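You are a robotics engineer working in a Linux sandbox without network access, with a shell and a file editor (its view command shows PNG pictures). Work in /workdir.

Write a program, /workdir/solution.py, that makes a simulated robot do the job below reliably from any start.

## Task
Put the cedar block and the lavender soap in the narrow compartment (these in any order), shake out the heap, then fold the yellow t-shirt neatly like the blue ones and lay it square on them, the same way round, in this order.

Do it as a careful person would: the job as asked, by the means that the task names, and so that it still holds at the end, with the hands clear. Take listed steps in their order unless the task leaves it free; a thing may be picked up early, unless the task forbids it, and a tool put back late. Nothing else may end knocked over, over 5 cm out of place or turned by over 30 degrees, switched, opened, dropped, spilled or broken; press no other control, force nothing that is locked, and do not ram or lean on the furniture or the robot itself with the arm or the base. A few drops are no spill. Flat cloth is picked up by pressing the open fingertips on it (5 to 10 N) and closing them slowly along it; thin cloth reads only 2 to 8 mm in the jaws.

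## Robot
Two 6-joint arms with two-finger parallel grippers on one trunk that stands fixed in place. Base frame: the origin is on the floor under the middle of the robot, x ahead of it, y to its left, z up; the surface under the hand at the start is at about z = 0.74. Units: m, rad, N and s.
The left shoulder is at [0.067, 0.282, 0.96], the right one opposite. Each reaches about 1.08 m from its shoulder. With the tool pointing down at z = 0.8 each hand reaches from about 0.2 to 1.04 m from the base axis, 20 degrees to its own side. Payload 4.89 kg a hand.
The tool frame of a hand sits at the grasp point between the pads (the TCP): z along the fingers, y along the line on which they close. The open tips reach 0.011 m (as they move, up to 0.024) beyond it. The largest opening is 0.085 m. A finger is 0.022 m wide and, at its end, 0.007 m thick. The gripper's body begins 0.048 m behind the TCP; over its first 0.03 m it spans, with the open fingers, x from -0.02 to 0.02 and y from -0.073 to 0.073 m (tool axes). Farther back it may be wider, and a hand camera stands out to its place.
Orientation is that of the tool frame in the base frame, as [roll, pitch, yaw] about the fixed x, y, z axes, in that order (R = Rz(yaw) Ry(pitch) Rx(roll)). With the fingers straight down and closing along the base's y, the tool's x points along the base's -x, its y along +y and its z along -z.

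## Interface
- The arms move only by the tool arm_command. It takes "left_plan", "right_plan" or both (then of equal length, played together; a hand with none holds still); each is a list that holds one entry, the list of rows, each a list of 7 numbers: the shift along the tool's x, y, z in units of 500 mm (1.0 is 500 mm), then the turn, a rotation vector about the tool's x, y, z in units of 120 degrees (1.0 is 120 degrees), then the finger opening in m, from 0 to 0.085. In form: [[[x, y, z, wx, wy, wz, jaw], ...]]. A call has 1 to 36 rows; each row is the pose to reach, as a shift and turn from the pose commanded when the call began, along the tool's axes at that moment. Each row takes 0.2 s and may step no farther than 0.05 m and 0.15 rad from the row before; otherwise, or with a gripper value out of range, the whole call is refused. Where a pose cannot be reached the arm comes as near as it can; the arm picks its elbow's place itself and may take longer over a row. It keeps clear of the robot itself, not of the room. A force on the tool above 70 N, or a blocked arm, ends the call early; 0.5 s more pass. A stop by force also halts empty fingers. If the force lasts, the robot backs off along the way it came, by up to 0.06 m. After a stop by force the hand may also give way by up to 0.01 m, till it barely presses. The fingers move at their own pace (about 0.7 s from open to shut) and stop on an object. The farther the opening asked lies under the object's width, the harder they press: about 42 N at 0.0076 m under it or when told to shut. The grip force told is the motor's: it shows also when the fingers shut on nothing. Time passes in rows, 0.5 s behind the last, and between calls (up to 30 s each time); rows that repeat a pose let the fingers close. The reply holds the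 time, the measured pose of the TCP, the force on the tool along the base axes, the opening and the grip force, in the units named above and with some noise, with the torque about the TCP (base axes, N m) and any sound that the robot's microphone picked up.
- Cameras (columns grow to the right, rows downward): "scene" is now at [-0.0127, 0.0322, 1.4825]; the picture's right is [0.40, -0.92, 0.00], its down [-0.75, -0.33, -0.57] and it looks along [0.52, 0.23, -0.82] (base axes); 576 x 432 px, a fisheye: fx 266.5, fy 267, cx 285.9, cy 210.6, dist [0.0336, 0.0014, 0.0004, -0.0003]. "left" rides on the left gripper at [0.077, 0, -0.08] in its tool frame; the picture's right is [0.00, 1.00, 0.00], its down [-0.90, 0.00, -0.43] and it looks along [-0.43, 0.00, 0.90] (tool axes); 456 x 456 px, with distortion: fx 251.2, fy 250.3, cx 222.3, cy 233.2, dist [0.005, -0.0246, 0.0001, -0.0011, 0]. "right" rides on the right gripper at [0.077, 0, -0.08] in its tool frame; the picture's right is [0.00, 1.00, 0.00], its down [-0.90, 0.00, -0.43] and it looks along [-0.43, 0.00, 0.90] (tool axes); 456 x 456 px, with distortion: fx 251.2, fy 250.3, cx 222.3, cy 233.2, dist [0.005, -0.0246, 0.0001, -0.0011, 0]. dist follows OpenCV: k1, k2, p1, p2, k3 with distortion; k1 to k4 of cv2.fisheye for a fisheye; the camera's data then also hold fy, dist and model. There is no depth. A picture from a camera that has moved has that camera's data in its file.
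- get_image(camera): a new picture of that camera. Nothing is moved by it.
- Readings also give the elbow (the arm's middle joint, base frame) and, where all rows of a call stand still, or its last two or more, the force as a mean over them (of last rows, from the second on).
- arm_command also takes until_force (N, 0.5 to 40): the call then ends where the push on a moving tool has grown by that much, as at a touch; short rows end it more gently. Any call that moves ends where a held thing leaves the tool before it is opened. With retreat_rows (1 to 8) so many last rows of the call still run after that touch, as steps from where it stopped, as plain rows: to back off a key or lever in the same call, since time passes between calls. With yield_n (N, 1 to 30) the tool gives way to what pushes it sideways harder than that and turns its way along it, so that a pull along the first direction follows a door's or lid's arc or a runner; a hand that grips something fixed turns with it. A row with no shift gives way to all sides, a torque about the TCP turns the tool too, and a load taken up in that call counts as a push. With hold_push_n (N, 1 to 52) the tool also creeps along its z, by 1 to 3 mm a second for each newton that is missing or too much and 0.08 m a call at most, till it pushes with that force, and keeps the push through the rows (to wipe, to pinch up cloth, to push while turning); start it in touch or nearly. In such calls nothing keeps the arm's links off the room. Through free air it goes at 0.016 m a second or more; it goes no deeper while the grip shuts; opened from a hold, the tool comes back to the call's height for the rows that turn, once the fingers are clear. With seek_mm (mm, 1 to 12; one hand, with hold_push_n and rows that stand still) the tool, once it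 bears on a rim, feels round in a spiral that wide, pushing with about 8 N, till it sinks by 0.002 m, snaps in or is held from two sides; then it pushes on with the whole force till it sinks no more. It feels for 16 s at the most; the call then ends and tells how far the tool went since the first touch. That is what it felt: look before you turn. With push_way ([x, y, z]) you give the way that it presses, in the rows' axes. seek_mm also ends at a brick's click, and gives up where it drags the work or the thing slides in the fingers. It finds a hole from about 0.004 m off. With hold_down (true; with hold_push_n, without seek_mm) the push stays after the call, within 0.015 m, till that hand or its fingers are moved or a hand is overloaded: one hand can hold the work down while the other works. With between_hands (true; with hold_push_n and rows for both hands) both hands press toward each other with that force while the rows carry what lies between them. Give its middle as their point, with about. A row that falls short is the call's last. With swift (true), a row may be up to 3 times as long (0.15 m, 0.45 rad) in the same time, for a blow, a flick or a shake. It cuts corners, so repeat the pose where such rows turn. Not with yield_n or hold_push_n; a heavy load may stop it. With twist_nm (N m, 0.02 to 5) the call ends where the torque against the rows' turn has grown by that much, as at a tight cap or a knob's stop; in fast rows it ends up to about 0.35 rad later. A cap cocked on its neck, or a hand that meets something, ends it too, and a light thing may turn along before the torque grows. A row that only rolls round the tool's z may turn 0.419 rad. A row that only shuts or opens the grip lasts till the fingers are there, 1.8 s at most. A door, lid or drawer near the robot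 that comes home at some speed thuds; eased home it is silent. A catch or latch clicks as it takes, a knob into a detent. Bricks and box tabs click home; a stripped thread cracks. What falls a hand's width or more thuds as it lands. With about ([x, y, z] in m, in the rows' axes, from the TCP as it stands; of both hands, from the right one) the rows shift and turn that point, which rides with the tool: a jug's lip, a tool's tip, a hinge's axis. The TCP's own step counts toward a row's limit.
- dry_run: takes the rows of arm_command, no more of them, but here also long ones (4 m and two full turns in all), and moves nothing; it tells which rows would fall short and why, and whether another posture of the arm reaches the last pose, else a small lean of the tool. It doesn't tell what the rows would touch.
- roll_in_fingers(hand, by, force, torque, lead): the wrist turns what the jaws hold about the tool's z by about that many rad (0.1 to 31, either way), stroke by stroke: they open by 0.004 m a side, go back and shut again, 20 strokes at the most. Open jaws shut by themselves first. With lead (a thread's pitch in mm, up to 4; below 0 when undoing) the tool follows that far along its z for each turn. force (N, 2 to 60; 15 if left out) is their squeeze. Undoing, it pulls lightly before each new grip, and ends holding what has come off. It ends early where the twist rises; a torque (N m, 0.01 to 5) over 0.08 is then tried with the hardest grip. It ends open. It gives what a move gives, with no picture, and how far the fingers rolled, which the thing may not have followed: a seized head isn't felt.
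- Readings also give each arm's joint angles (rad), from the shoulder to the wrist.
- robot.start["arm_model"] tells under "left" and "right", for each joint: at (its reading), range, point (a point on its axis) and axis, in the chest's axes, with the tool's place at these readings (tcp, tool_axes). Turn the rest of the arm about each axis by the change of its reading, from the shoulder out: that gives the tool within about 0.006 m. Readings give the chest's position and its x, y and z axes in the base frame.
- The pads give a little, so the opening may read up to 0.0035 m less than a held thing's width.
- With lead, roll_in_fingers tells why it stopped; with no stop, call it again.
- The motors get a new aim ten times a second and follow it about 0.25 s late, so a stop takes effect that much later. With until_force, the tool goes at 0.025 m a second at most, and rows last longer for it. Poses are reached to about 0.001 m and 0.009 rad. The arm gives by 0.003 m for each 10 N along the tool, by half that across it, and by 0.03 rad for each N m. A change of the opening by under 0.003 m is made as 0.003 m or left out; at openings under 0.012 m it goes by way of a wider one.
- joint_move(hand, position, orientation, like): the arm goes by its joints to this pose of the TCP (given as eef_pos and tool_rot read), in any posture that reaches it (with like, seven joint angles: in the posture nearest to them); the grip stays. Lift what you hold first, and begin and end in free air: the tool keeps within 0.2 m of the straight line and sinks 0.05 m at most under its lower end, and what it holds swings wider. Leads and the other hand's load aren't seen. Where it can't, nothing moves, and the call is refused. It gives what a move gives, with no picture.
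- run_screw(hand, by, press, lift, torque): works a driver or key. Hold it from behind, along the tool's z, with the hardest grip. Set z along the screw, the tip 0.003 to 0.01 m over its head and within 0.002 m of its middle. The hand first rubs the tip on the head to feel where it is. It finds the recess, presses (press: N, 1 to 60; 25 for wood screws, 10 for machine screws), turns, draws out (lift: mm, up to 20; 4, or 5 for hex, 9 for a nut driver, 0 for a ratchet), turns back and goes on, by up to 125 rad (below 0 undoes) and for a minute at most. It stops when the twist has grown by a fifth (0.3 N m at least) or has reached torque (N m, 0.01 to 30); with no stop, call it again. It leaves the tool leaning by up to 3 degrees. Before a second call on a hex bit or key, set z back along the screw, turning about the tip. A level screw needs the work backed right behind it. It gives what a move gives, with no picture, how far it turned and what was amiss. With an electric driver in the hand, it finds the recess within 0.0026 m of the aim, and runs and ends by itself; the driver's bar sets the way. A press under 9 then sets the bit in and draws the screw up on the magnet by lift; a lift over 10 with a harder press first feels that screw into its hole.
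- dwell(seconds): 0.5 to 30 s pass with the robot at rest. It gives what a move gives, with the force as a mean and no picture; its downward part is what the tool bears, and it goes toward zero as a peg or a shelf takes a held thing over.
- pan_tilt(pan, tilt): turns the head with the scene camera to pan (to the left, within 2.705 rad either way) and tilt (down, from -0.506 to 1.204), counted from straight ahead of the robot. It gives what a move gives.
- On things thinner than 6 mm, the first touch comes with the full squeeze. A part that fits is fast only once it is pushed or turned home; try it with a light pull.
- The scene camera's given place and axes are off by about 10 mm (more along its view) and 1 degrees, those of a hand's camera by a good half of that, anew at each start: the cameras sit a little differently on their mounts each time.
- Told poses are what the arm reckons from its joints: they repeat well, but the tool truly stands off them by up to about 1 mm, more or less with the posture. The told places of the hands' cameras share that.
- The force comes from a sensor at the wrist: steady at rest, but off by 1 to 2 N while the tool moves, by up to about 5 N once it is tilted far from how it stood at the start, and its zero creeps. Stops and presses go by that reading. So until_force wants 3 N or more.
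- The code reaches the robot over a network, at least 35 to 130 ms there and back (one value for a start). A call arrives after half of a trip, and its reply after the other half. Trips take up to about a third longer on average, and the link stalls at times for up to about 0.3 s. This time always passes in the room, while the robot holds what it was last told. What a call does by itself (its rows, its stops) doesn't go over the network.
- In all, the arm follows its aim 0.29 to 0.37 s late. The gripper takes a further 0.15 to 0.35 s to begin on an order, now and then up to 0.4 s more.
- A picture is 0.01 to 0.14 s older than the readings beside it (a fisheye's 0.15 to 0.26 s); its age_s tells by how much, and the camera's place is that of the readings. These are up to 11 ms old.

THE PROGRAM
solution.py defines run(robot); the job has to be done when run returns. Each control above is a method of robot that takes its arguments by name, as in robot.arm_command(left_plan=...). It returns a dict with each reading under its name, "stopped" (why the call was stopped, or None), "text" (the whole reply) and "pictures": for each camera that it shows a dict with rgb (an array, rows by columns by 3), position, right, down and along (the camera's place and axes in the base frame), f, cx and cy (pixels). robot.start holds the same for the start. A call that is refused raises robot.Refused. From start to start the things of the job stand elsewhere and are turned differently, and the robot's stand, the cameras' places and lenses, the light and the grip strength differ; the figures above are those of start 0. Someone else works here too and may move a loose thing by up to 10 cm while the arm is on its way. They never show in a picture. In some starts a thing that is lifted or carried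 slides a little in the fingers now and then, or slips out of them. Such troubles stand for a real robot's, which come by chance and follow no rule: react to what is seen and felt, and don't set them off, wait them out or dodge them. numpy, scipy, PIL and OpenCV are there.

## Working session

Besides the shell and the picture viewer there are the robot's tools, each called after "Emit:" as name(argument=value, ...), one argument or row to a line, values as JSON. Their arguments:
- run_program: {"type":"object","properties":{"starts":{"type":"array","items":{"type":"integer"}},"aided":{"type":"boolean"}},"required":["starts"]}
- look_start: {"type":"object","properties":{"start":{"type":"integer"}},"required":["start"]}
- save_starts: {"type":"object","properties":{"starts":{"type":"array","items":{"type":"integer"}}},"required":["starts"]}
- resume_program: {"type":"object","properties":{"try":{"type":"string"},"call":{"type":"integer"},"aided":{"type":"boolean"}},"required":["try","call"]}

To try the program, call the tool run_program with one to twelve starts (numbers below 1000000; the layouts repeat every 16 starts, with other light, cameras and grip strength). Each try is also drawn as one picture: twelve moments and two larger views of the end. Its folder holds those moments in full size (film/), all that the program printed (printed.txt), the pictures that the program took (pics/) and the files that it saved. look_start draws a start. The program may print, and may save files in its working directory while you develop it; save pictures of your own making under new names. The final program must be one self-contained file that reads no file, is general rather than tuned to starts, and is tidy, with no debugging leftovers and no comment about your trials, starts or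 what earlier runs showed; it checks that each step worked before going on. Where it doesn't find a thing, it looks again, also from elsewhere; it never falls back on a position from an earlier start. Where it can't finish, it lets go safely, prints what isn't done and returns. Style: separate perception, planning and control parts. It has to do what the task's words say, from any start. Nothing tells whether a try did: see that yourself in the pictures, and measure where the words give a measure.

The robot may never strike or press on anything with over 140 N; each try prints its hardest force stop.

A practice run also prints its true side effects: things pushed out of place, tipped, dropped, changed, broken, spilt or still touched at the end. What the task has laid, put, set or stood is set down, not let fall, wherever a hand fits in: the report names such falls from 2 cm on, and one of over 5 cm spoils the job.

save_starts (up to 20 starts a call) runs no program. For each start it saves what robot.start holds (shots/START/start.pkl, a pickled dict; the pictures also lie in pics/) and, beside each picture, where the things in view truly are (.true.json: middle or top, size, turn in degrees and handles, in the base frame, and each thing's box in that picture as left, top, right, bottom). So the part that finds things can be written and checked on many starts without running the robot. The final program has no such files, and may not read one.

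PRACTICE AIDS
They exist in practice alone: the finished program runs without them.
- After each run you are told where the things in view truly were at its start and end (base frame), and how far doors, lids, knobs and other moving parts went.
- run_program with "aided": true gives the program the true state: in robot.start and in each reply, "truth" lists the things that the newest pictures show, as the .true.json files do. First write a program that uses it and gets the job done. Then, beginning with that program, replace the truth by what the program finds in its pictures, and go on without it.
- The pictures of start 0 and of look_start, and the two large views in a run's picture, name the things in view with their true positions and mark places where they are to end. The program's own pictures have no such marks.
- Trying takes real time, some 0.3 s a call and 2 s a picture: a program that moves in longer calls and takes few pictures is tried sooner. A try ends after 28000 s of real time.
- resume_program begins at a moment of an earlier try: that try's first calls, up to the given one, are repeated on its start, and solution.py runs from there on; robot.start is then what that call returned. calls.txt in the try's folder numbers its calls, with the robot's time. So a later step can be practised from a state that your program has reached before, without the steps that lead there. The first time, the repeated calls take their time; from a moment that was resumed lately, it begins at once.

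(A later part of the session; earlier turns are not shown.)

```bash
cd /workdir; cat src/d_ctl.py; cat src/e_job.py
```

```text
# ---------------------------------------------------------------------------------------------
# Control
# ---------------------------------------------------------------------------------------------

class Arms:
    """Moves the hands, and tells by Trouble when a move did not go as asked."""

    def __init__(self, robot):
        self.robot = robot
        self.state = dict(robot.start)
        self.opening = {hand: min(OPEN, self.gap(hand)) for hand in HANDS}

    def gap(self, hand):
        return self.state[hand + "_finger_gap"]

    def aims(self):
        """Where the hands are now."""
        aims = {}
        for hand in HANDS:
            axes = Rotation.from_euler("xyz", self.state[hand + "_tool_rot"]).as_matrix()
            aims[hand] = Aim(self.state[hand + "_eef_pos"] + TIP * axes[:, 2], axes, self.opening[hand])
        return aims

    def picture(self, camera):
        reply = self.robot.get_image(camera=camera)
        self.state.update(reply)
        return reply["pictures"][camera]

    def turn_head(self, pan, tilt):
        self.state.update(self.robot.pan_tilt(pan=pan, tilt=tilt))

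    @staticmethod
    def command(now, aim):
        shift = (aim.tip - TIP * aim.axes[:, 2]) - (now.tip - TIP * now.axes[:, 2])
        twist = Rotation.from_matrix(now.axes.T @ aim.axes).as_rotvec()
        return [*map(float, shift @ now.axes / 0.5), *map(float, twist / np.radians(120)),
                float(np.clip(aim.opening, 0, OPEN))]

    def play(self, rows, hands, **options):
        """Sends rows to the robot; returns why it stopped early, or None."""
        for first in range(0, len(rows), 36):
            now, part = self.aims(), rows[first:first + 36]
            plans = {hand + "_plan": [[self.command(now[hand], row[hand]) for row in part]] for hand in hands}
            try:
                self.state.update(self.robot.arm_command(**plans, **options))
            except self.robot.Refused as refusal:
                raise Trouble(f"a move was refused ({refusal})")
            self.opening.update({hand: part[-1][hand].opening for hand in hands})
            if self.state["stopped"]:
                return self.state["stopped"]
        return None

    def move(self, *legs, step=0.044, swift=False):
        rows = rows_through(self.aims(), legs, 3 * step if swift else step, swift)
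        if not hands_clear(rows):
            raise Trouble("the hands would meet")
        hands = [hand for hand in HANDS if any(hand in leg for leg in legs)]
        stopped = self.play(rows, hands, **({"swift": True} if swift else {}))
        if stopped:
            raise Trouble(stopped)
        if any(np.linalg.norm(self.aims()[hand].tip - rows[-1][hand].tip) > 0.025 for hand in hands):
            raise Trouble("a hand did not get to its place")

    def travel(self, goals):
        """Moves empty hands through free air, one after the other if they would meet."""
        alone = [{hand: aim} for hand, aim in goals.items()]
        for legs in ([goals], alone, alone[::-1]):
            if hands_clear(rows_through(self.aims(), legs, 0.044, False)):
                return self.move(*legs)
        return self.move(PARKED, goals)

    def sink(self, hand, height, force=6):
        """Lowers a hand until it touches; returns how far above the height it came to rest."""
        now = self.aims()
        rows = rows_through(now, [{hand: Aim(at_height(now[hand].tip, height))}], 0.004, False)
        stopped = self.play(rows, [hand], until_force=force)
        if stopped and "left the tool" in stopped:
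            raise Trouble(stopped)
        return self.aims()[hand].tip[2] - height

    def set_jaws(self, openings):
        self.move({hand: Aim(opening=opening) for hand, opening in openings.items()})

    def pinch(self, grips):
        """Presses both hands' open fingertips on the cloth and closes them along it."""
        apart = unit(at_height(grips["left"].tip - grips["right"].tip, 0.0))
        self.travel({hand: aim._replace(tip=aim.tip + 0.06 * SIDE[hand] * apart + 0.14 * UP)
                     for hand, aim in grips.items()})
        self.move(shifted(grips, 0.05 * UP), grips)
        stopped = self.play([self.aims()] * 5, HANDS, hold_push_n=7)
        stopped = stopped or self.play([{hand: aim._replace(opening=0.0) for hand, aim in self.aims().items()}],
                                       HANDS, hold_push_n=7)
        if stopped:
            raise Trouble(stopped)
        self.check_hold()

    def check_hold(self):
        for hand in HANDS:
            if self.gap(hand) < 0.0012:
                raise Trouble(f"the {hand} hand holds no cloth")

    def carry(self, legs, **options):
        self.move(*legs, **options)
        self.check_hold()

    def release(self, opening, away):
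        """Opens both hands and draws them off the cloth, first along it and then upward."""
        self.move({hand: Aim(aim.tip + 0.004 * UP, None, opening) for hand, aim in self.aims().items()})
        now = self.aims()
        self.move(shifted(now, away), shifted(now, away + 0.08 * UP))

    def let_go(self, scene):
        """Sets down whatever the hands still hold and raises them."""
        holding = [hand for hand in HANDS if self.opening[hand] < self.gap(hand) - 0.001]
        now = self.aims()
        if holding and scene and max(now[hand].tip[2] for hand in holding) > PILE_TOP + 0.08:
            middle = np.mean([now[hand].tip for hand in holding], axis=0)
            over = scene.edge.at(-0.36, 0.22, middle[2]) - middle
            lowest = min(aim.tip[2] for aim in now.values())
            down = over - 0.12 * scene.edge.ey + (TABLE + 0.05 - lowest) * UP
            self.play(rows_through(now, [shifted(now, over), shifted(now, down)], 0.04, False), HANDS)
        for hand in holding:
            if self.gap(hand) > 0.015:
                self.sink(hand, TABLE)
        now = {hand: aim._replace(opening=min(OPEN, max(self.gap(hand) + 0.012, 0.04)))
               for hand, aim in self.aims().items()}
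        raised = {hand: aim._replace(tip=at_height(aim.tip, max(aim.tip[2], 0.92))) for hand, aim in now.items()}
        for leg in (now, raised):
            self.play(rows_through(self.aims(), [leg], 0.04, False), HANDS)


# ---------------------------------------------------------------------------------------------
# The job
# ---------------------------------------------------------------------------------------------

BLOCKS = ("lavender soap", "cedar block")


class Job:
    def __init__(self, robot):
        self.arms = Arms(robot)
        self.pictures = robot.start["pictures"]
        self.mount = np.zeros(6)
        self.scene = None
        self.heap = None
        self.blocks = {}

    def attempt(self, step, *arguments):
        """Runs a step, which looks afresh each time, until it goes through without trouble."""
        for _ in range(TRIES):
            try:
                return step(*arguments)
            except Trouble as trouble:
                last = trouble
                print("Trying again:", trouble)
                self.arms.let_go(self.scene)
        raise last

    # Looking

    def snap(self, point, height, twist=0.0, back=0.0):
        self.arms.travel({"left": viewpoint(point, height, twist, back), "right": PARKED["right"]})
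        return self.arms.picture("left")

    def look(self, point, height, twist=0.0, back=0.0):
        return View(self.snap(point, height, twist, back), self.mount)

    def seek(self, what, finder, point, height):
        """Looks at a point, and from other sides too, until the finder gives something."""
        for higher, twist in ((0, 0), (0.04, -0.9), (0.08, 0.9)):
            found = finder(self.look(point, height + higher, twist))
            if found is not None:
                return found
        raise Trouble(f"{what} cannot be seen")

    def survey(self):
        """Calibrates the left camera and finds the pile, the tray and the table's edge."""
        rough = find_roughly(View(self.pictures["scene"]))
        for pan in (0.0, -0.4, 0.4):
            if rough is None:
                self.arms.travel(PARKED)
                self.arms.turn_head(pan, 0.75)
                rough = find_roughly(View(self.arms.picture("scene")))
        if rough is None:
            raise Trouble("the heap and the pile cannot be seen")
        heap, pile = rough
        between = (heap + pile) / 2
        stations = [(between, 0.46, 0.3, 0.05), (between, 0.3, 0, 0.22), (heap, 0.36, -1.2, 0.1), (heap, 0.4, 0.9, 0.1),
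                    (pile, 0.37, 1.2, 0), (pile, 0.46, 0, 0), (pile, 0.37, -1.2, 0)]
        self.mount = calibrate([self.pictures["left"]] + [self.snap(*station) for station in stations])
        pile, tray, compartment = self.find_fittings(pile)
        edge = self.seek("the table's edge", lambda view: find_table_edge(view, tray), tray.at(-0.36, -0.14), 0.44)
        self.scene = Scene(pile, tray, compartment, edge)

    def find_fittings(self, near):
        def finder(view):
            pile = find_pile(view, near)
            found = pile and find_tray(view, pile)
            return found and (pile, *found)
        return self.seek("the tray with the pile", finder, near, 0.37)

    def refresh_fittings(self):
        pile, tray, compartment = self.find_fittings(self.scene.pile.origin)
        edge = self.scene.edge.shifted(self.scene.edge.local(tray.origin)[0], 0)
        self.scene = Scene(pile, tray, compartment, edge)

    def see_shirt(self, y, height=0.46):
        """The shirt on the table, seen from over a point so far from the table's edge."""
        def finder(view):
            shirt = find_shirt([view], self.scene)
            return shirt and (shirt, view)
        return self.seek("the yellow t-shirt", finder, self.scene.edge.at(-0.39, y), height)

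    # The blocks

    def locate_blocks(self, wanted):
        """Looks over the table and the tray for the blocks, until the wanted one is found."""
        tray = self.scene.tray
        for x, y in ((-0.25, -0.08), (-0.04, -0.1), (-0.38, 0.02), (-0.2, 0.16)):
            view = self.look(tray.at(x, y), 0.34)
            if self.heap is None:
                self.heap = find_shirt([view], self.scene)
            found = {name: find_block(view, name, self.scene, tray.at(x, y), 0.22) for name in BLOCKS}
            self.blocks.update({name: block for name, block in found.items() if block})
            if found[wanted]:
                return
        raise Trouble(f"the {wanted} cannot be seen")

    def measure_block(self, name):
        """Measures a block from straight above."""
        for _ in range(TRIES):
            expected = self.blocks[name].origin
            view = self.look(expected, 0.24, 0.6)
            found = {other: find_block(view, other, self.scene, expected, 0.14) for other in BLOCKS}
            self.blocks.update({other: block for other, block in found.items() if block})
            if not found[name]:
                self.locate_blocks(name)
            elif np.linalg.norm(found[name].origin - expected) < 0.03:
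                break
        return self.blocks[name]

    def in_compartment(self, block):
        return self.scene.compartment.distance(block.corners()).max() < 0.004

    def grip_block(self, name, grip):
        arms, block = self.arms, self.blocks[name]
        arms.move({"left": grip.aim._replace(tip=grip.aim.tip + 0.11 * UP)},
                  {"left": grip.aim._replace(tip=grip.aim.tip + 0.05 * UP)})
        seen = find_block(View(arms.picture("left"), self.mount), name, self.scene, block.origin, 0.14)
        if seen and np.linalg.norm(seen.origin - block.origin) > 0.006:
            self.blocks[name] = seen
            raise Trouble(f"the {name} has moved")
        if arms.sink("left", grip.aim.tip[2]) > 0.004:
            raise Trouble(f"a finger met something beside the {name}")
        arms.set_jaws({"left": grip.width - 0.015})
        if abs(arms.gap("left") - grip.width) > 0.006:
            arms.set_jaws({"left": grip.aim.opening})
            raise Trouble(f"the fingers did not close on the {name} alone")

    def set_block_down(self, grip, goal, heading):
        """Carries the held block to the goal and lets go of it there, unless it lands on something."""
        arms = self.arms
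        arms.move(*carry_block(grip, goal, heading, self.scene), step=0.035)
        if arms.sink("left", goal[2] - 0.003) > 0.018:
            return False
        arms.set_jaws({"left": grip.aim.opening})
        arms.move({"left": Aim(arms.aims()["left"].tip + 0.1 * UP)})
        return True

    def stow_block(self, name):
        scene, along = self.scene, self.scene.tray.angle + np.pi / 2
        for _ in range(TRIES):
            block = self.measure_block(name)
            neighbours = [other for key, other in self.blocks.items() if key != name]
            others = neighbours + ([self.heap] if self.heap else [])
            ends, sides = (block_grip(block, scene, others, lengthwise) for lengthwise in (True, False))
            if self.in_compartment(block) and ends.room < 0.002:
                return
            direct = ends.room > 0.002 or ends.room > sides.room
            grip = ends if direct else sides
            self.grip_block(name, grip)
            slot = free_slot(scene, neighbours)
            if direct and self.set_block_down(grip, slot, along):
                self.blocks[name] = Frame(slot, scene.tray.angle, block.size)
                if self.in_compartment(self.measure_block(name)):
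                    return
                continue
            spot = free_spot(block, scene, others)
            here = grip._replace(aim=self.arms.aims()["left"], offset=np.zeros(3))
            if not self.set_block_down(here._replace(aim=here.aim._replace(opening=grip.aim.opening)), spot,
                                       along if direct else along + np.pi / 2):
                raise Trouble(f"there is no room to set the {name} down")
            self.blocks[name] = Frame(spot, scene.tray.angle, block.size)
        raise Trouble(f"the {name} does not go into the compartment")

    def stow_blocks(self):
        for name in BLOCKS:
            if name not in self.blocks:
                self.attempt(self.locate_blocks, name)
            self.attempt(self.stow_block, name)

    # The shirt

    def shake_out_heap(self):
        """Shakes the heap out by its sleeves and lays it face down, its collar part folded back."""
        arms = self.arms
        middle = self.see_shirt(0.24, 0.42)[0].middle
        heap = find_shirt([self.look(middle, 0.36, -1.0, 0.12), self.look(middle, 0.36)], self.scene)
        if heap is None:
            raise Trouble("the heap cannot be seen")
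        arms.pinch(pinch_aims(sleeve_pinches(heap), self.scene.tray))
        lift = hang_by_sleeves(arms.aims())
        arms.carry(lift)
        arms.carry(shake(lift[-1]), swift=True)
        arms.carry(lay_from_sleeves(lift[-1], self.scene.tray))
        arms.release(0.03, -0.02 * BASE.ex + 0.02 * UP)

    def shake_out_by_side(self, collar_folded):
        """Shakes the shirt by its near side and lays it flat along the table's edge."""
        arms, edge = self.arms, self.scene.edge
        shirt = self.see_shirt(0.2, 0.48)[0]
        if shirt.area < 0.07:
            raise Trouble("the shirt has not come open")
        arms.pinch(pinch_aims(side_pinches(shirt, edge, collar_folded), self.scene.tray))
        held = arms.aims()
        lift = hang_by_side(held, edge)
        arms.carry(lift)
        arms.carry(shake(lift[-1]), swift=True)
        arms.carry(lay_from_side(held, edge))
        arms.release(0.045, -0.02 * edge.ey + 0.008 * UP)

    def lies_flat(self):
        shirt, view = self.see_shirt(0.2)
        outline = Outline(shirt, self.scene.edge)
        return (outline.neck is not None and outline.length > 0.39 and outline.width(0.12) > 0.27
                and not print_showing(view, shirt))

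    def shake_out(self):
        self.arms.turn_head(0.05, 0.7)
        self.attempt(self.shake_out_heap)
        for count in range(TRIES):
            self.attempt(self.shake_out_by_side, count == 0)
            if self.lies_flat():
                return
        raise Trouble("the shirt does not lie flat")

    def fold_side(self, side):
        """Folds the near (-1) or the far (1) side, with its sleeve, onto the back."""
        arms, edge = self.arms, self.scene.edge
        outline = Outline(self.see_shirt(0.2 if side < 0 else 0.15, 0.44)[0], edge, max(side, 0))
        pinches, places = flap_pinches(outline, side)
        grips = pinch_aims(pinches, self.scene.tray)
        frame = fold_line_on_edge(outline, edge) if side < 0 else outline.frame
        draw, over = fold_flap(grips, places, frame, side)
        arms.pinch(grips)
        arms.carry([shifted(arms.aims(), 0.015 * UP)] + draw, step=0.025)
        arms.carry(over)
        arms.release(0.04, -side * FLAP_SWEEP * frame.ey + 0.008 * UP)

    def fold_sides(self):
        for side in (-1, 1):
            self.attempt(self.fold_side, side)

    def lay_strip(self):
        arms, pile = self.arms, self.scene.pile
        strip = Strip(Outline(self.see_shirt(0.13, 0.42)[0], self.scene.edge))
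        arms.pinch(strip.grips())
        arms.carry(strip.hang(pile))
        arms.carry(strip.lay_lower_half(pile))
        arms.carry(strip.lay_upper_half(pile))
        arms.release(0.04, 0.035 * pile.ey)

    def stack(self):
        self.refresh_fittings()
        self.attempt(self.lay_strip)
        pile = self.scene.pile
        packet = self.seek("the folded t-shirt", lambda view: find_packet(view, pile), pile.origin, 0.4)
        x, y = pile.local(packet.outline).T
        print("Edges:", np.round([x.min(), x.max(), y.min(), y.max()], 3))
        self.arms.travel(PARKED)


def run(robot):
    job = Job(robot)
    steps = [("find the things", lambda: job.attempt(job.survey)),
             ("put the block and the soap in the narrow compartment", job.stow_blocks),
             ("shake out the heap", job.shake_out),
             ("fold the t-shirt's sides", job.fold_sides),
             ("lay it folded and square on the pile", job.stack)]
    for index, (_, step) in enumerate(steps):
        try:
            step()
        except Trouble as trouble:
            job.arms.let_go(job.scene)
            print(f"Stopped: {trouble}. Not done:", "; ".join(name for name, _ in steps[index:]))
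            return
    print("Done.")
```

```bash
cd /workdir; cat src/hook.py; cat src/variants.py; ls runs | tail -20; ls runs/013_start32 runs/013_start32/pics; cat dev/geo.py dev/tv.py dev/crop.py dev/sheet.py
```

```text
# ======== development hook (not part of the final program) ========
import time as _time, traceback as _tb, sys as _sys, builtins as _b
np.set_printoptions(precision=3, suppress=True, linewidth=200)
_t0 = _time.time()
def log(*a):
    with open('log.txt', 'a') as f: _b.print(*a, file=f)
def print(*a): log('PRINT', *a); _b.print(*a)
_J = {}
def _wrap(cls, name, after=None, before=None):
    f = getattr(cls, name)
    def g(self, *a, **k):
        if before: before(self, *a, **k)
        r = f(self, *a, **k)
        if after: after(self, r, *a, **k)
        return r
    setattr(cls, name, g)
def _caller():
    return '/'.join(f.name for f in _tb.extract_stack() if hasattr(Job, f.name) and f.name not in ('attempt', '__init__', 'snap', 'look', 'seek'))
def _played(self, r, rows, hands, **o):
    s = self.state; c = _caller()
    if 'survey' in c and not r: return
    extra = [l[:160] for l in s['text'].split('\n') if not l.startswith(('left_', 'right_', 'chest', 'head', 'clock', 'stops so')) and 'allow a turn' not in l and l]
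    log(f"t={s['clock']:.1f} real={_time.time()-_t0:.0f} {c.split('/')[-1]} n={len(rows)}", o, *[f"{h[0]}:{self.aims()[h].tip} F{np.round(s[h+'_wrist_force'],0)} gap {s[h+'_finger_gap']:.4f}" for h in hands], r or '', extra or '')
_wrap(Arms, 'play', _played)
def _shirt(self, r, cam):
    sc = _J['job'].scene
    for t in self.state.get('truth', []):
        if t['name'] == 'yellow t-shirt' and sc and 'stow' not in _caller():
            F = sc.pile if 'stack' in _caller() and sc.tray.distance(np.array(t['centre'])) < 0 else sc.edge
            log('   TRUE', _caller().split('/')[-1], *[np.r_[F.local(np.array(p)), p[2]] for p in t['own_corners'] + [t['neck']]], 'open', t['lies_open'], 'top', t['top_z'], 'corners', *F.local(np.array(t['corners']))); break
_wrap(Arms, 'picture', _shirt)
def _outline(o, r, *a):
    log('   OUTLINE', a[2:], 'hem', a[1].local(o.frame.origin), 'ang %.1f len %.3f area %.4f neck %s' % (np.degrees(wrap(o.frame.angle - a[1].angle)), o.length, o.blob.area, o.neck is not None),
        *[np.array([o.side(x, s) for x in np.arange(0.02, o.length - 0.02, 0.04)]) for s in (-1, 1)])
_wrap(Outline, '__init__', _outline)
_pa = pinch_aims
def pinch_aims(p, tray):
    r = _pa(p, tray); e = _J['job'].scene.edge
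    log('   PINCH', *[f"{h} {e.local(p[h].point)} twist {wrap(lean_and_heading(h, r[h])[1] - p[h].heading):.2f} tilt {np.linalg.norm(lean_and_heading(h, r[h])[0]):.2f}" for h in HANDS]); return r
def _carried(self, r, legs, **o):
    c = _caller()
    if o.get('swift') or 'lay_strip' in c:
        self.picture('scene')
        if 'lay_strip' in c and SIDE_PICS: self.picture('left'); self.picture('right')
SIDE_PICS = True
_wrap(Arms, 'carry', _carried)
def _keep(self, r):
    import pickle
    pickle.dump({'mount': self.mount, **{k: (f.origin, f.angle, f.size) for k, f in self.scene._asdict().items()}}, open('scene.pkl', 'wb'))
_wrap(Job, 'survey', _keep)
_wrap(Job, '__init__', lambda self, r, robot: _J.update(job=self))
_wrap(Job, 'grip_block', None, lambda self, name, g: log('   GRIP', name, self.blocks[name].origin, self.blocks[name].size, 'room %.3f width %.3f' % (g.room, g.width), g.offset))
_run = run
def layout(robot):
    x = np.array(robot.start['left_eef_pos'][:2] + robot.start['right_eef_pos'][:2]) if isinstance(robot.start['left_eef_pos'], list) else np.r_[robot.start['left_eef_pos'][:2], robot.start['right_eef_pos'][:2]]
    heap, pile = find_roughly(View(robot.start['pictures']['scene']))
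    for t in robot.start.get('truth', []):
        if t['name'] == 'wardrobe tray':
            return int(np.argmin(np.linalg.norm(np.array([(0.493,-0.192),(0.459,-0.234),(0.453,-0.233),(0.563,-0.12),(0.636,-0.125),(0.523,-0.163),(0.577,-0.055),(0.569,-0.212),(0.55,-0.017),(0.564,-0.043),(0.488,-0.127),(0.535,-0.153),(0.588,-0.123),(0.629,-0.127),(0.497,-0.123),(0.493,-0.112)]) - t['centre'][:2], axis=1)))
VARIANTS = {}
def run(robot):
    v = VARIANTS.get(layout(robot), {}); globals().update(v); log('VARIANT', v)
    try: _run(robot)
    except Exception:
        log(_tb.format_exc()); _b.print('EXC', _tb.format_exc()[-300:])
    _J['job'].arms.picture('scene')
VARIANTS = {0: dict(LAY_ROLL=0.9), 2: dict(SHOULDER_OPENING=0.028, SHOULDER_DEPTH=0.008), 3: dict(SIDE_DROP=0.09, LAY_ROLL=0.9, SHOULDER_OPENING=0.028, SHOULDER_DEPTH=0.008),
 5: dict(SIDE_DROP=0.17), 6: dict(SIDE_DROP=0.09, SHOULDER_SPAN=0.15), 7: dict(SIDE_SPAN=0.305), 8: dict(LAY_ROLL=0.0, SIDE_SPAN=0.305), 11: dict(SIDE_SPAN=0.285, SHOULDER_SPAN=0.15), 13: dict(SIDE_DROP=0.17), 15: dict(FLAP_SWEEP=0.02)}
012_start21
012_start23
012_start24
012_start26
012_start27
012_start29
012_start30
012_start31
013_start32
013_start33
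013_start34
013_start35
013_start36
013_start37
013_start38
013_start39
013_start40
013_start43
013_start45
013_start47
runs/013_start32:
calls.txt
film
film.png
log.txt
pics
printed.txt
scene.pkl
solution.py

runs/013_start32/pics:
000_left.json
000_left.png
000_right.json
000_right.png
000_scene.json
000_scene.png
002_left.json
002_left.png
005_left.json
005_left.png
007_left.json
007_left.png
010_left.json
010_left.png
012_left.json
012_left.png
015_left.json
015_left.png
017_left.json
017_left.png
020_left.json
020_left.png
022_left.json
022_left.png
024_left.json
024_left.png
027_left.json
027_left.png
029_left.json
029_left.png
039_left.json
039_left.png
042_left.json
042_left.png
044_left.json
044_left.png
054_left.json
054_left.png
058_left.json
058_left.png
061_left.json
061_left.png
063_left.json
063_left.png
073_scene.json
073_scene.png
080_left.json
080_left.png
089_scene.json
089_scene.png
095_left.json
095_left.png
098_left.json
098_left.png
110_left.json
110_left.png
122_left.json
122_left.png
124_left.json
124_left.png
127_left.json
127_left.png
130_scene.json
130_scene.png
import json,pickle,numpy as np,cv2
from PIL import Image
def loadpic(png):
    d=json.load(open(png[:-4]+'.json'))
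    d['rgb']=np.array(Image.open(png).convert('RGB'))
    for k in ('position','right','down','along','dist'): d[k]=np.array(d[k],float)
    return d
def project(p,P):
    P=np.asarray(P,float)
    d=P-p['position']
    x,y,z=d@p['right'],d@p['down'],d@p['along']
    k=p['dist']
    if p['model']=='fisheye':
        r=np.hypot(x,y)+1e-12; t=np.arctan2(r,z); t2=t*t
        td=t*(1+t2*(k[0]+t2*(k[1]+t2*(k[2]+t2*k[3]))))
        a,b=td*x/r,td*y/r
    else:
        z=np.maximum(z,1e-4); a,b=x/z,y/z; r2=np.minimum(a*a+b*b,2.5)
        s=1+r2*(k[0]+r2*(k[1]+r2*k[4]))
        a,b=a*s+2*k[2]*a*b+k[3]*(r2+2*a*a), b*s+k[2]*(r2+2*b*b)+2*k[3]*a*b
    return np.stack([p['f']*a+p['cx'],p['fy']*b+p['cy']],-1)
def topdown(p,origin,ex,ey,xr,yr,z=0.74,res=0.001):
    xs=np.arange(xr[0],xr[1],res); ys=np.arange(yr[1],yr[0],-res)
    X,Y=np.meshgrid(xs,ys)
    P=np.zeros(X.shape+(3,)); P[...,:2]=origin+X[...,None]*ex+Y[...,None]*ey; P[...,2]=z
    uv=project(p,P).astype(np.float32)
    return cv2.remap(p['rgb'],uv[...,0],uv[...,1],cv2.INTER_CUBIC)
def grid(im,xr,yr,res,step=0.1):
    im=im.copy()
    for x in np.arange(np.ceil(xr[0]/step)*step,xr[1],step):
        c=int(round((x-xr[0])/res)); 
        if c<im.shape[1]: im[::4,c]=(255,0,0); cv2.putText(im,f'{x:.2f}',(c+2,12),0,0.4,(255,0,0),1)
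    for y in np.arange(np.ceil(yr[0]/step)*step,yr[1],step):
        r=int(round((yr[1]-y)/res))
        if r<im.shape[0]: im[r,::4]=(255,0,0); cv2.putText(im,f'{y:.2f}',(2,r-2),0,0.4,(255,0,0),1)
    return im
def truth(s):
    t=json.load(open(f'/workdir/shots/{s}/pics/000_scene.true.json'))
    T={}
    for th in t['things']: T.setdefault(th['name'],th)
    return T
def trayframe(s):
    tr=truth(s)['wardrobe tray']; a=np.radians(tr['yaw'])
    return np.array(tr['centre'][:2]),np.array([np.cos(a),np.sin(a)]),np.array([-np.sin(a),np.cos(a)])
"""top-down views in tray coordinates: tv.py run cam index [starts]"""
import sys,glob,re
from geo import *
def tv(f,s,xr=(-0.8,-0.05),yr=(-0.35,0.42),res=0.0017,z=0.743):
    o,ex,ey=trayframe(s%16); im=grid(topdown(loadpic(f),o,ex,ey,xr,yr,z=z,res=res),xr,yr,res)
    cv2.putText(im,f'{s} '+f.split('/')[-1][:-4],(40,im.shape[0]-6),0,0.5,(0,0,255),1); return im
def tile(ims,cols=3,out='/workdir/pics/s.png'):
    while len(ims)%cols: ims.append(np.zeros_like(ims[0]))
    Image.fromarray(np.vstack([np.hstack(ims[i:i+cols]) for i in range(0,len(ims),cols)])).save(out)
if __name__=='__main__':
    ims=[]
    for d in sorted(glob.glob(f'/workdir/runs/{sys.argv[1]}_*'),key=lambda d:int(re.findall(r'start(\d+)',d)[0])):
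        s=int(re.findall(r'start(\d+)',d)[0])
        if len(sys.argv)>4 and str(s) not in sys.argv[4:]: continue
        fs=sorted(glob.glob(f'{d}/pics/*_{sys.argv[2]}.png'))
        for i in sys.argv[3].split(','): ims.append(tv(fs[int(i)],s))
    tile(ims)
"""undistorted zoom of a scene picture around a point: used for hanging cloth"""
import sys,glob,re
from geo import *
from tv import tile
def zoom(f,P,half=0.33,n=440):
    p=loadpic(f); P=np.array(P,float); d=P-p['position']; d/=np.linalg.norm(d)
    r=np.cross(d,[0,0,1.]); r/=np.linalg.norm(r); u=np.cross(r,d)
    a=np.linspace(-half,half,n); X,Y=np.meshgrid(a,-a)
    uv=project(p,P+X[...,None]*r+Y[...,None]*u).astype(np.float32)
    im=cv2.remap(p['rgb'],uv[...,0],uv[...,1],cv2.INTER_CUBIC)
    cv2.putText(im,f.split('/')[-3][4:]+' '+f.split('/')[-1][:-4],(4,n-6),0,0.5,(0,0,255),1); return im
if __name__=='__main__':
    ims=[]; x,y,z=map(float,sys.argv[3].split(','))
    for d in sorted(glob.glob(f'/workdir/runs/{sys.argv[1]}_*'),key=lambda d:int(re.findall(r'start(\d+)',d)[0])):
        s=int(re.findall(r'start(\d+)',d)[0]); o,ex,ey=trayframe(s%16)
        if len(sys.argv)>4 and str(s) not in sys.argv[4:]: continue
        fs=sorted(glob.glob(f'{d}/pics/*_scene.png'))
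        for i in sys.argv[2].split(','): ims.append(zoom(fs[int(i)],np.r_[o+x*ex+y*ey,z]))
    tile(ims)
import sys,glob
from PIL import Image,ImageDraw
def sheet(files,out='/workdir/pics/s.png',cols=3,size=456):
    rows=(len(files)+cols-1)//cols
    im=Image.new('RGB',(cols*size,rows*size)); d=ImageDraw.Draw(im)
    for i,f in enumerate(files):
        a=Image.open(f).convert('RGB'); k=size/max(a.size); a=a.resize((int(a.width*k),int(a.height*k)),Image.LANCZOS)
        im.paste(a,(size*(i%cols),size*(i//cols))); d.text((size*(i%cols)+3,size*(i//cols)+3),f.split('/')[-1],fill=(255,0,0))
    im.save(out)
if __name__=='__main__':
    a=sys.argv[1:]; cols=3; size=456
    if a[0].isdigit(): cols=int(a.pop(0))
    if a[0].isdigit(): size=int(a.pop(0))
    sheet(a,cols=cols,size=size)
```

```bash
cd /workdir; cat runs/013_start32/log.txt | cut -c1-220 | head -150
```

```text
VARIANT {'LAY_ROLL': 0.9}
t=29.6 real=45 locate_blocks n=4 {} l:[0.64  0.023 0.959] F[0. 0. 0.] gap 0.0853 r:[ 0.45 -0.5   0.98] F[-0.  1.  0.] gap 0.0853  
t=31.6 real=48 measure_block n=5 {} l:[0.591 0.064 0.859] F[ 1. -0.  1.] gap 0.0853 r:[ 0.45 -0.5   0.98] F[-0.  1.  0.] gap 0.0853  
   GRIP lavender soap [0.545 0.067 0.   ] [0.053 0.035] room 0.029 width 0.053 [-0.  0.  0.]
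t=33.6 real=52 grip_block n=5 {} l:[0.546 0.066 0.791] F[0. 0. 0.] gap 0.0673  
t=37.0 real=56 grip_block n=13 {'until_force': 6} l:[0.545 0.066 0.741] F[0. 0. 1.] gap 0.0673  
t=38.4 real=59 grip_block n=1 {} l:[0.545 0.066 0.741] F[0. 0. 1.] gap 0.0520  
t=41.9 real=64 set_block_down n=14 {} l:[ 0.357 -0.142  0.78 ] F[ 0.  0. -0.] gap 0.0520  
t=44.8 real=69 set_block_down n=10 {'until_force': 6} l:[ 0.357 -0.142  0.746] F[0. 0. 1.] gap 0.0520 stopped in row 10 (left hand): the force on the tool changed by as much as was asked; the commanded pose now lies on t
t=46.1 real=71 set_block_down n=1 {} l:[ 0.357 -0.141  0.746] F[0. 0. 0.] gap 0.0668  
t=47.5 real=73 set_block_down n=3 {} l:[ 0.357 -0.141  0.846] F[ 0.  0. -0.] gap 0.0668  
t=48.8 real=74 measure_block n=3 {} l:[ 0.398 -0.164  0.859] F[1. 0. 0.] gap 0.0848 r:[ 0.45 -0.5   0.98] F[-0.  1.  0.] gap 0.0853  
t=51.6 real=78 measure_block n=9 {} l:[0.663 0.116 0.857] F[ 1. -0.  1.] gap 0.0848 r:[ 0.45 -0.5   0.98] F[-0.  1.  0.] gap 0.0853  
   GRIP cedar block [0.618 0.112 0.   ] [0.05  0.031] room 0.097 width 0.050 [-0.  0.  0.]
t=53.9 real=82 grip_block n=7 {} l:[0.619 0.112 0.791] F[-0. -0.  0.] gap 0.0640  
t=57.3 real=87 grip_block n=13 {'until_force': 6} l:[0.62  0.112 0.741] F[0. 0. 1.] gap 0.0640  
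t=58.9 real=90 grip_block n=1 {} l:[0.62  0.112 0.741] F[0. 0. 1.] gap 0.0500  
t=61.8 real=96 set_block_down n=11 {} l:[ 0.429 -0.059  0.78 ] F[ 1.  0. -0.] gap 0.0500  
t=64.6 real=101 set_block_down n=10 {'until_force': 6} l:[ 0.429 -0.06   0.746] F[0. 0. 2.] gap 0.0500 stopped in row 10 (left hand): the force on the tool changed by as much as was asked; the commanded pose now lies on 
t=66.0 real=104 set_block_down n=1 {} l:[ 0.429 -0.06   0.746] F[-0.  0.  0.] gap 0.0640  
t=67.3 real=106 set_block_down n=3 {} l:[ 0.429 -0.06   0.846] F[-0.  0. -0.] gap 0.0640  
t=68.9 real=108 measure_block n=4 {} l:[ 0.474 -0.075  0.859] F[1. 0. 0.] gap 0.0853 r:[ 0.45 -0.5   0.98] F[0. 0. 0.] gap 0.0853  
t=72.8 real=114 see_shirt n=9 {} l:[0.766 0.062 1.051] F[0. 0. 0.] gap 0.0853 r:[ 0.45 -0.5   0.98] F[0. 0. 0.] gap 0.0853  
   TRUE see_shirt [-0.371  0.199  0.741] [-0.377  0.273  0.741] [-0.273  0.326  0.741] [-0.452  0.225  0.741] [-0.348  0.362  0.745] open 0.21 top 0.851 corners [-0.475  0.21 ] [-0.427  0.18 ] [-0.254  0.324] [-0.327  0.
t=75.2 real=118 shake_out_heap n=8 {} l:[0.727 0.003 0.993] F[-0.  0. -0.] gap 0.0853 r:[ 0.45 -0.5   0.98] F[-0.  0.  0.] gap 0.0853  
   TRUE shake_out_heap [-0.371  0.199  0.741] [-0.377  0.273  0.741] [-0.273  0.326  0.741] [-0.452  0.225  0.741] [-0.348  0.362  0.745] open 0.21 top 0.851 corners [-0.475  0.21 ] [-0.427  0.18 ] [-0.254  0.324] [-0.32
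t=77.8 real=123 shake_out_heap n=8 {} l:[0.789 0.013 0.992] F[ 0.  0. -0.] gap 0.0853 r:[ 0.45  -0.499  0.98 ] F[-0.  0.  0.] gap 0.0853  
   TRUE shake_out_heap [-0.371  0.199  0.741] [-0.377  0.273  0.741] [-0.273  0.326  0.741] [-0.452  0.225  0.741] [-0.348  0.362  0.745] open 0.21 top 0.851 corners [-0.475  0.21 ] [-0.427  0.18 ] [-0.254  0.324] [-0.32
   PINCH left [-0.455  0.22 ] twist 0.00 tilt 0.00 right [-0.277  0.335] twist -0.00 tilt 0.00
t=82.2 real=129 shake_out_heap n=11 {} l:[0.824 0.173 0.888] F[ 0. -0.  0.] gap 0.0300 r:[ 0.753 -0.15   0.888] F[0. 0. 0.] gap 0.0355  
t=84.9 real=147 shake_out_heap n=5 {} l:[0.812 0.117 0.748] F[ 1. -0.  1.] gap 0.0300 r:[ 0.764 -0.091  0.748] F[0. 0. 0.] gap 0.0355  
t=86.6 real=165 shake_out_heap n=5 {'hold_push_n': 7} l:[0.812 0.116 0.744] F[ 1. -0.  6.] gap 0.0305 r:[ 0.765 -0.091  0.74 ] F[-1. -0.  6.] gap 0.0360  
t=92.4 real=237 shake_out_heap n=1 {'hold_push_n': 7} l:[0.812 0.117 0.745] F[-0.  0.  6.] gap 0.0032 r:[ 0.765 -0.09   0.742] F[-1.  1.  8.] gap 0.0047  
t=95.6 real=272 shake_out_heap n=12 {} l:[0.72  0.315 1.096] F[ 0. -0.  0.] gap 0.0032 r:[ 0.718 -0.113  1.096] F[ 0.  1. -0.] gap 0.0045  
t=98.4 real=295 shake_out_heap n=8 {'swift': True} l:[0.72  0.315 1.101] F[ 0. -0.  0.] gap 0.0032 r:[ 0.719 -0.115  1.1  ] F[0. 1. 0.] gap 0.0045  
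   TRUE shake_out_heap [-0.453  0.08   0.795] [-0.254  0.3    0.836] [-0.234  0.318  1.099] [-0.524  0.013  1.085] [-0.387  0.193  0.977] open 0.17 top 1.114 corners [-0.538 -0.   ] [-0.535 -0.002] [-0.216  0.316] [-0.26
t=104.3 real=351 shake_out_heap n=24 {} l:[0.587 0.169 0.75 ] F[ 0. -0.  0.] gap 0.0032 r:[ 0.789 -0.211  0.751] F[0. 0. 1.] gap 0.0045  
t=106.0 real=366 shake_out_heap n=1 {} l:[0.586 0.169 0.755] F[ 0.  1. -0.] gap 0.0300 r:[ 0.789 -0.211  0.755] F[0. 1. 0.] gap 0.0305  
t=107.3 real=375 shake_out_heap n=3 {} l:[0.566 0.168 0.855] F[ 1.  0. -0.] gap 0.0300 r:[ 0.768 -0.212  0.855] F[-0.  0.  0.] gap 0.0305  
t=110.4 real=379 see_shirt n=11 {} l:[0.737 0.091 1.108] F[ 0.  0. -0.] gap 0.0848 r:[ 0.45 -0.5   0.98] F[-0.  0.  0.] gap 0.0305  
   TRUE see_shirt [-0.59   0.2    0.742] [-0.464  0.478  0.742] [-0.216  0.434  0.749] [-0.349  0.04   0.744] [-0.393  0.28   0.748] open 0.63 top 0.779 corners [-0.59  0.2 ] [-0.338  0.014] [-0.202  0.436] [-0.467  0.48
   PINCH left [-0.554  0.2  ] twist -0.00 tilt 0.00 right [-0.366  0.064] twist -0.00 tilt 0.00
t=115.5 real=388 shake_out_by_side n=16 {} l:[0.926 0.21  0.887] F[-0. -0.  0.] gap 0.0395 r:[0.579 0.155 0.886] F[0. 0. 1.] gap 0.0305  
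t=117.3 real=394 shake_out_by_side n=5 {} l:[0.867 0.2   0.747] F[ 0. -0.  0.] gap 0.0395 r:[0.638 0.164 0.749] F[0. 1. 1.] gap 0.0305  
t=119.0 real=411 shake_out_by_side n=5 {'hold_push_n': 7} l:[0.867 0.2   0.74 ] F[0. 0. 7.] gap 0.0400 r:[0.638 0.165 0.745] F[-1.  0.  5.] gap 0.0307  
t=121.2 real=436 shake_out_by_side n=1 {'hold_push_n': 7} l:[0.868 0.199 0.742] F[ 1. -2.  7.] gap 0.0032 r:[0.639 0.164 0.746] F[1. 0. 7.] gap 0.0035  
t=124.7 real=473 shake_out_by_side n=14 {} l:[0.693 0.278 1.282] F[-3. -2. -2.] gap 0.0032 r:[0.504 0.094 1.153] F[2. 3. 2.] gap 0.0035  
t=128.2 real=502 shake_out_by_side n=8 {'swift': True} l:[0.692 0.28  1.284] F[-3. -2. -2.] gap 0.0032 r:[0.503 0.093 1.156] F[2. 3. 2.] gap 0.0035  
   TRUE shake_out_by_side [-0.515  0.036  1.292] [-0.519  0.035  0.997] [-0.439  0.034  0.824] [-0.208  0.003  1.161] [-0.24   0.041  0.961] open 0.12 top 1.302 corners [-0.529  0.03 ] [-0.498 -0.03 ] [-0.199 -0.007] [-0
t=136.3 real=576 shake_out_by_side n=36 {} l:[0.771 0.272 0.752] F[-2. -2.  0.] gap 0.0032 r:[0.554 0.07  0.751] F[2. 2. 1.] gap 0.0035  
t=137.9 real=590 shake_out_by_side n=1 {} l:[0.772 0.273 0.756] F[ 0.  0. -0.] gap 0.0452 r:[0.551 0.07  0.753] F[0. 1. 0.] gap 0.0452  
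t=139.2 real=598 shake_out_by_side n=3 {} l:[0.758 0.287 0.844] F[ 0. -0. -0.] gap 0.0452 r:[0.537 0.084 0.841] F[-1.  0. -0.] gap 0.0452  
t=142.8 real=602 see_shirt n=14 {} l:[0.744 0.086 1.087] F[ 0. -0.  0.] gap 0.0848 r:[ 0.452 -0.5    0.982] F[0. 0. 0.] gap 0.0452  
   TRUE see_shirt [-0.561  0.039  0.742] [-0.596  0.35   0.75 ] [-0.314  0.376  0.743] [-0.24   0.035  0.746] [-0.191  0.268  0.742] open 0.86 top 0.774 corners [-0.596  0.35 ] [-0.561  0.039] [-0.232  0.013] [-0.263  0.
   OUTLINE () hem [-0.582  0.197] ang 10.8 len 0.411 area 0.1294 neck True [-0.156 -0.159 -0.163 -0.166 -0.17  -0.174 -0.22  -0.239 -0.201 -0.107] [0.155 0.151 0.149 0.146 0.144 0.143 0.178 0.177 0.173 0.109]
t=144.1 real=605 see_shirt n=1 {} l:[0.751 0.084 1.066] F[ 0. -0. -0.] gap 0.0848 r:[ 0.45 -0.5   0.98] F[-0.  0.  0.] gap 0.0452  
   TRUE see_shirt [-0.561  0.039  0.742] [-0.596  0.35   0.75 ] [-0.314  0.376  0.743] [-0.24   0.035  0.746] [-0.191  0.268  0.742] open 0.86 top 0.774 corners [-0.596  0.35 ] [-0.561  0.039] [-0.232  0.013] [-0.263  0.
   OUTLINE (0,) hem [-0.584  0.196] ang 10.9 len 0.413 area 0.1300 neck True [-0.156 -0.16  -0.163 -0.166 -0.17  -0.174 -0.218 -0.24  -0.204 -0.109] [0.155 0.152 0.15  0.147 0.145 0.143 0.178 0.177 0.173 0.115]
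   PINCH left [-0.522  0.06 ] twist -0.00 tilt 0.00 right [-0.244  0.046] twist 0.00 tilt 0.00
t=148.9 real=612 fold_side n=13 {} l:[0.793 0.316 0.887] F[ 0. -0.  0.] gap 0.0405 r:[0.495 0.051 0.885] F[-0.  1.  0.] gap 0.0452  
t=151.6 real=624 fold_side n=5 {} l:[0.746 0.277 0.747] F[0. 0. 0.] gap 0.0405 r:[0.537 0.093 0.747] F[0. 0. 0.] gap 0.0452  
t=153.3 real=637 fold_side n=5 {'hold_push_n': 7} l:[0.746 0.277 0.74 ] F[-0. -1.  8.] gap 0.0413 r:[0.538 0.093 0.74 ] F[-1. -1.  7.] gap 0.0455  
t=156.1 real=661 fold_side n=1 {'hold_push_n': 7} l:[0.747 0.277 0.742] F[ 1. -1.  8.] gap 0.0032 r:[0.538 0.093 0.743] F[1. 0. 6.] gap 0.0040  
t=158.2 real=683 fold_side n=7 {} l:[0.705 0.356 0.755] F[ 0. -1. -0.] gap 0.0032 r:[0.467 0.211 0.755] F[0. 0. 0.] gap 0.0040  
t=160.6 real=707 fold_side n=8 {} l:[0.752 0.309 0.756] F[ 2. -1. -1.] gap 0.0032 r:[0.612 0.067 0.764] F[ 1. -1.  0.] gap 0.0035  
t=162.2 real=719 fold_side n=1 {} l:[0.752 0.31  0.76 ] F[ 2. -0. -1.] gap 0.0405 r:[0.612 0.067 0.768] F[ 0. -1.  0.] gap 0.0395  
t=163.6 real=729 fold_side n=3 {} l:[0.779 0.281 0.848] F[ 2. -0. -1.] gap 0.0405 r:[0.64  0.038 0.855] F[ 1. -1.  0.] gap 0.0395  
t=167.2 real=738 see_shirt n=14 {} l:[0.737 0.109 1.061] F[ 1.  0. -0.] gap 0.0848 r:[ 0.45  -0.5    0.979] F[-1.  0.  0.] gap 0.0395  
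   TRUE see_shirt [-0.589  0.069  0.754] [-0.583  0.256  0.752] [-0.289  0.323  0.741] [-0.281  0.142  0.753] [-0.181  0.112  0.742] open 0.69 top 0.78 corners [-0.583  0.256] [-0.587  0.006] [-0.164  0.064] [-0.27  0.32
   OUTLINE (1,) hem [-0.587  0.096] ang 1.9 len 0.423 area 0.1050 neck True [-0.087 -0.088 -0.087 -0.087 -0.086 -0.085 -0.085 -0.086 -0.087 -0.083] [0.162 0.158 0.157 0.156 0.154 0.153 0.211 0.236 0.209 0.152]
   PINCH left [-0.557  0.242] twist 0.00 tilt 0.00 right [-0.288  0.31 ] twist -0.00 tilt 0.00
t=170.8 real=744 fold_side n=11 {} l:[0.93  0.223 0.887] F[ 0.  0. -0.] gap 0.0395 r:[ 0.725 -0.118  0.885] F[-0.  0.  0.] gap 0.0455  
t=172.5 real=749 fold_side n=5 {} l:[0.899 0.172 0.748] F[ 0. -0.  1.] gap 0.0395 r:[ 0.755 -0.065  0.747] F[-0.  0.  0.] gap 0.0455  
t=175.7 real=772 fold_side n=5 {'hold_push_n': 7} l:[0.899 0.172 0.74 ] F[-0.  0.  8.] gap 0.0400 r:[ 0.755 -0.065  0.74 ] F[0. 0. 8.] gap 0.0428  
t=178.2 real=795 fold_side n=1 {'hold_push_n': 7} l:[0.899 0.172 0.742] F[1. 1. 7.] gap 0.0032 r:[ 0.756 -0.065  0.742] F[-1.  2.  6.] gap 0.0047  
t=179.3 real=807 fold_side n=2 {} l:[0.884 0.185 0.754] F[0. 0. 0.] gap 0.0032 r:[ 0.738 -0.05   0.755] F[-0.  0.  0.] gap 0.0047  
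t=181.7 real=831 fold_side n=8 {} l:[0.839 0.229 0.756] F[-1. -0.  2.] gap 0.0032 r:[0.603 0.079 0.764] F[-2.  1.  1.] gap 0.0047  
t=183.3 real=843 fold_side n=1 {} l:[0.839 0.229 0.76 ] F[-2. -0.  2.] gap 0.0400 r:[0.603 0.08  0.768] F[-2.  2.  0.] gap 0.0395  
t=184.7 real=851 fold_side n=3 {} l:[0.809 0.257 0.848] F[-2. -0.  1.] gap 0.0400 r:[0.573 0.107 0.856] F[-2.  1.  0.] gap 0.0395  
t=188.4 real=859 find_fittings n=15 {} l:[ 0.525 -0.223  0.995] F[1. 0. 0.] gap 0.0853 r:[ 0.45  -0.499  0.981] F[0. 0. 0.] gap 0.0395  
   TRUE find_fittings [-0.598  0.088  0.755] [-0.582  0.137  0.758] [-0.29   0.082  0.763] [-0.284  0.153  0.751] [-0.185  0.126  0.743] open 0.48 top 0.78 corners [-0.591  0.198] [-0.599  0.025] [-0.168  0.073] [-0.171 
t=191.0 real=863 find_fittings n=7 {} l:[ 0.493 -0.24   1.032] F[ 1. -0. -1.] gap 0.0853 r:[ 0.45 -0.5   0.98] F[0. 0. 0.] gap 0.0395  
   TRUE find_fittings [-0.598  0.088  0.755] [-0.582  0.137  0.758] [-0.29   0.082  0.763] [-0.284  0.153  0.751] [-0.185  0.126  0.743] open 0.48 top 0.78 corners [-0.591  0.198] [-0.599  0.025] [-0.168  0.073] [-0.171 
t=194.6 real=869 find_fittings n=13 {} l:[ 0.541 -0.185  1.072] F[ 1. -0.  0.] gap 0.0853 r:[ 0.45 -0.5   0.98] F[-0.  0.  0.] gap 0.0395  
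   TRUE find_fittings [-0.598  0.088  0.755] [-0.582  0.137  0.758] [-0.29   0.082  0.763] [-0.284  0.153  0.751] [-0.185  0.126  0.743] open 0.48 top 0.78 corners [-0.591  0.198] [-0.599  0.025] [-0.168  0.073] [-0.171 
t=196.1 real=873  n=1 {} l:[ 0.541 -0.185  1.071] F[ 1. -0.  0.] gap 0.0853 r:[ 0.45 -0.5   0.98] F[-0.  0.  0.] gap 0.0515  
t=197.0 real=874  n=1 {} l:[ 0.541 -0.185  1.071] F[ 1. -0.  0.] gap 0.0853 r:[ 0.45 -0.5   0.98] F[-0.  0.  0.] gap 0.0515  
PRINT Stopped: the tray with the pile cannot be seen. Not done: lay it folded and square on the pile
   TRUE  [-0.598  0.088  0.755] [-0.582  0.137  0.758] [-0.29   0.082  0.763] [-0.284  0.153  0.751] [-0.185  0.126  0.743] open 0.48 top 0.78 corners [-0.591  0.198] [-0.599  0.025] [-0.168  0.073] [-0.171  0.176]
```

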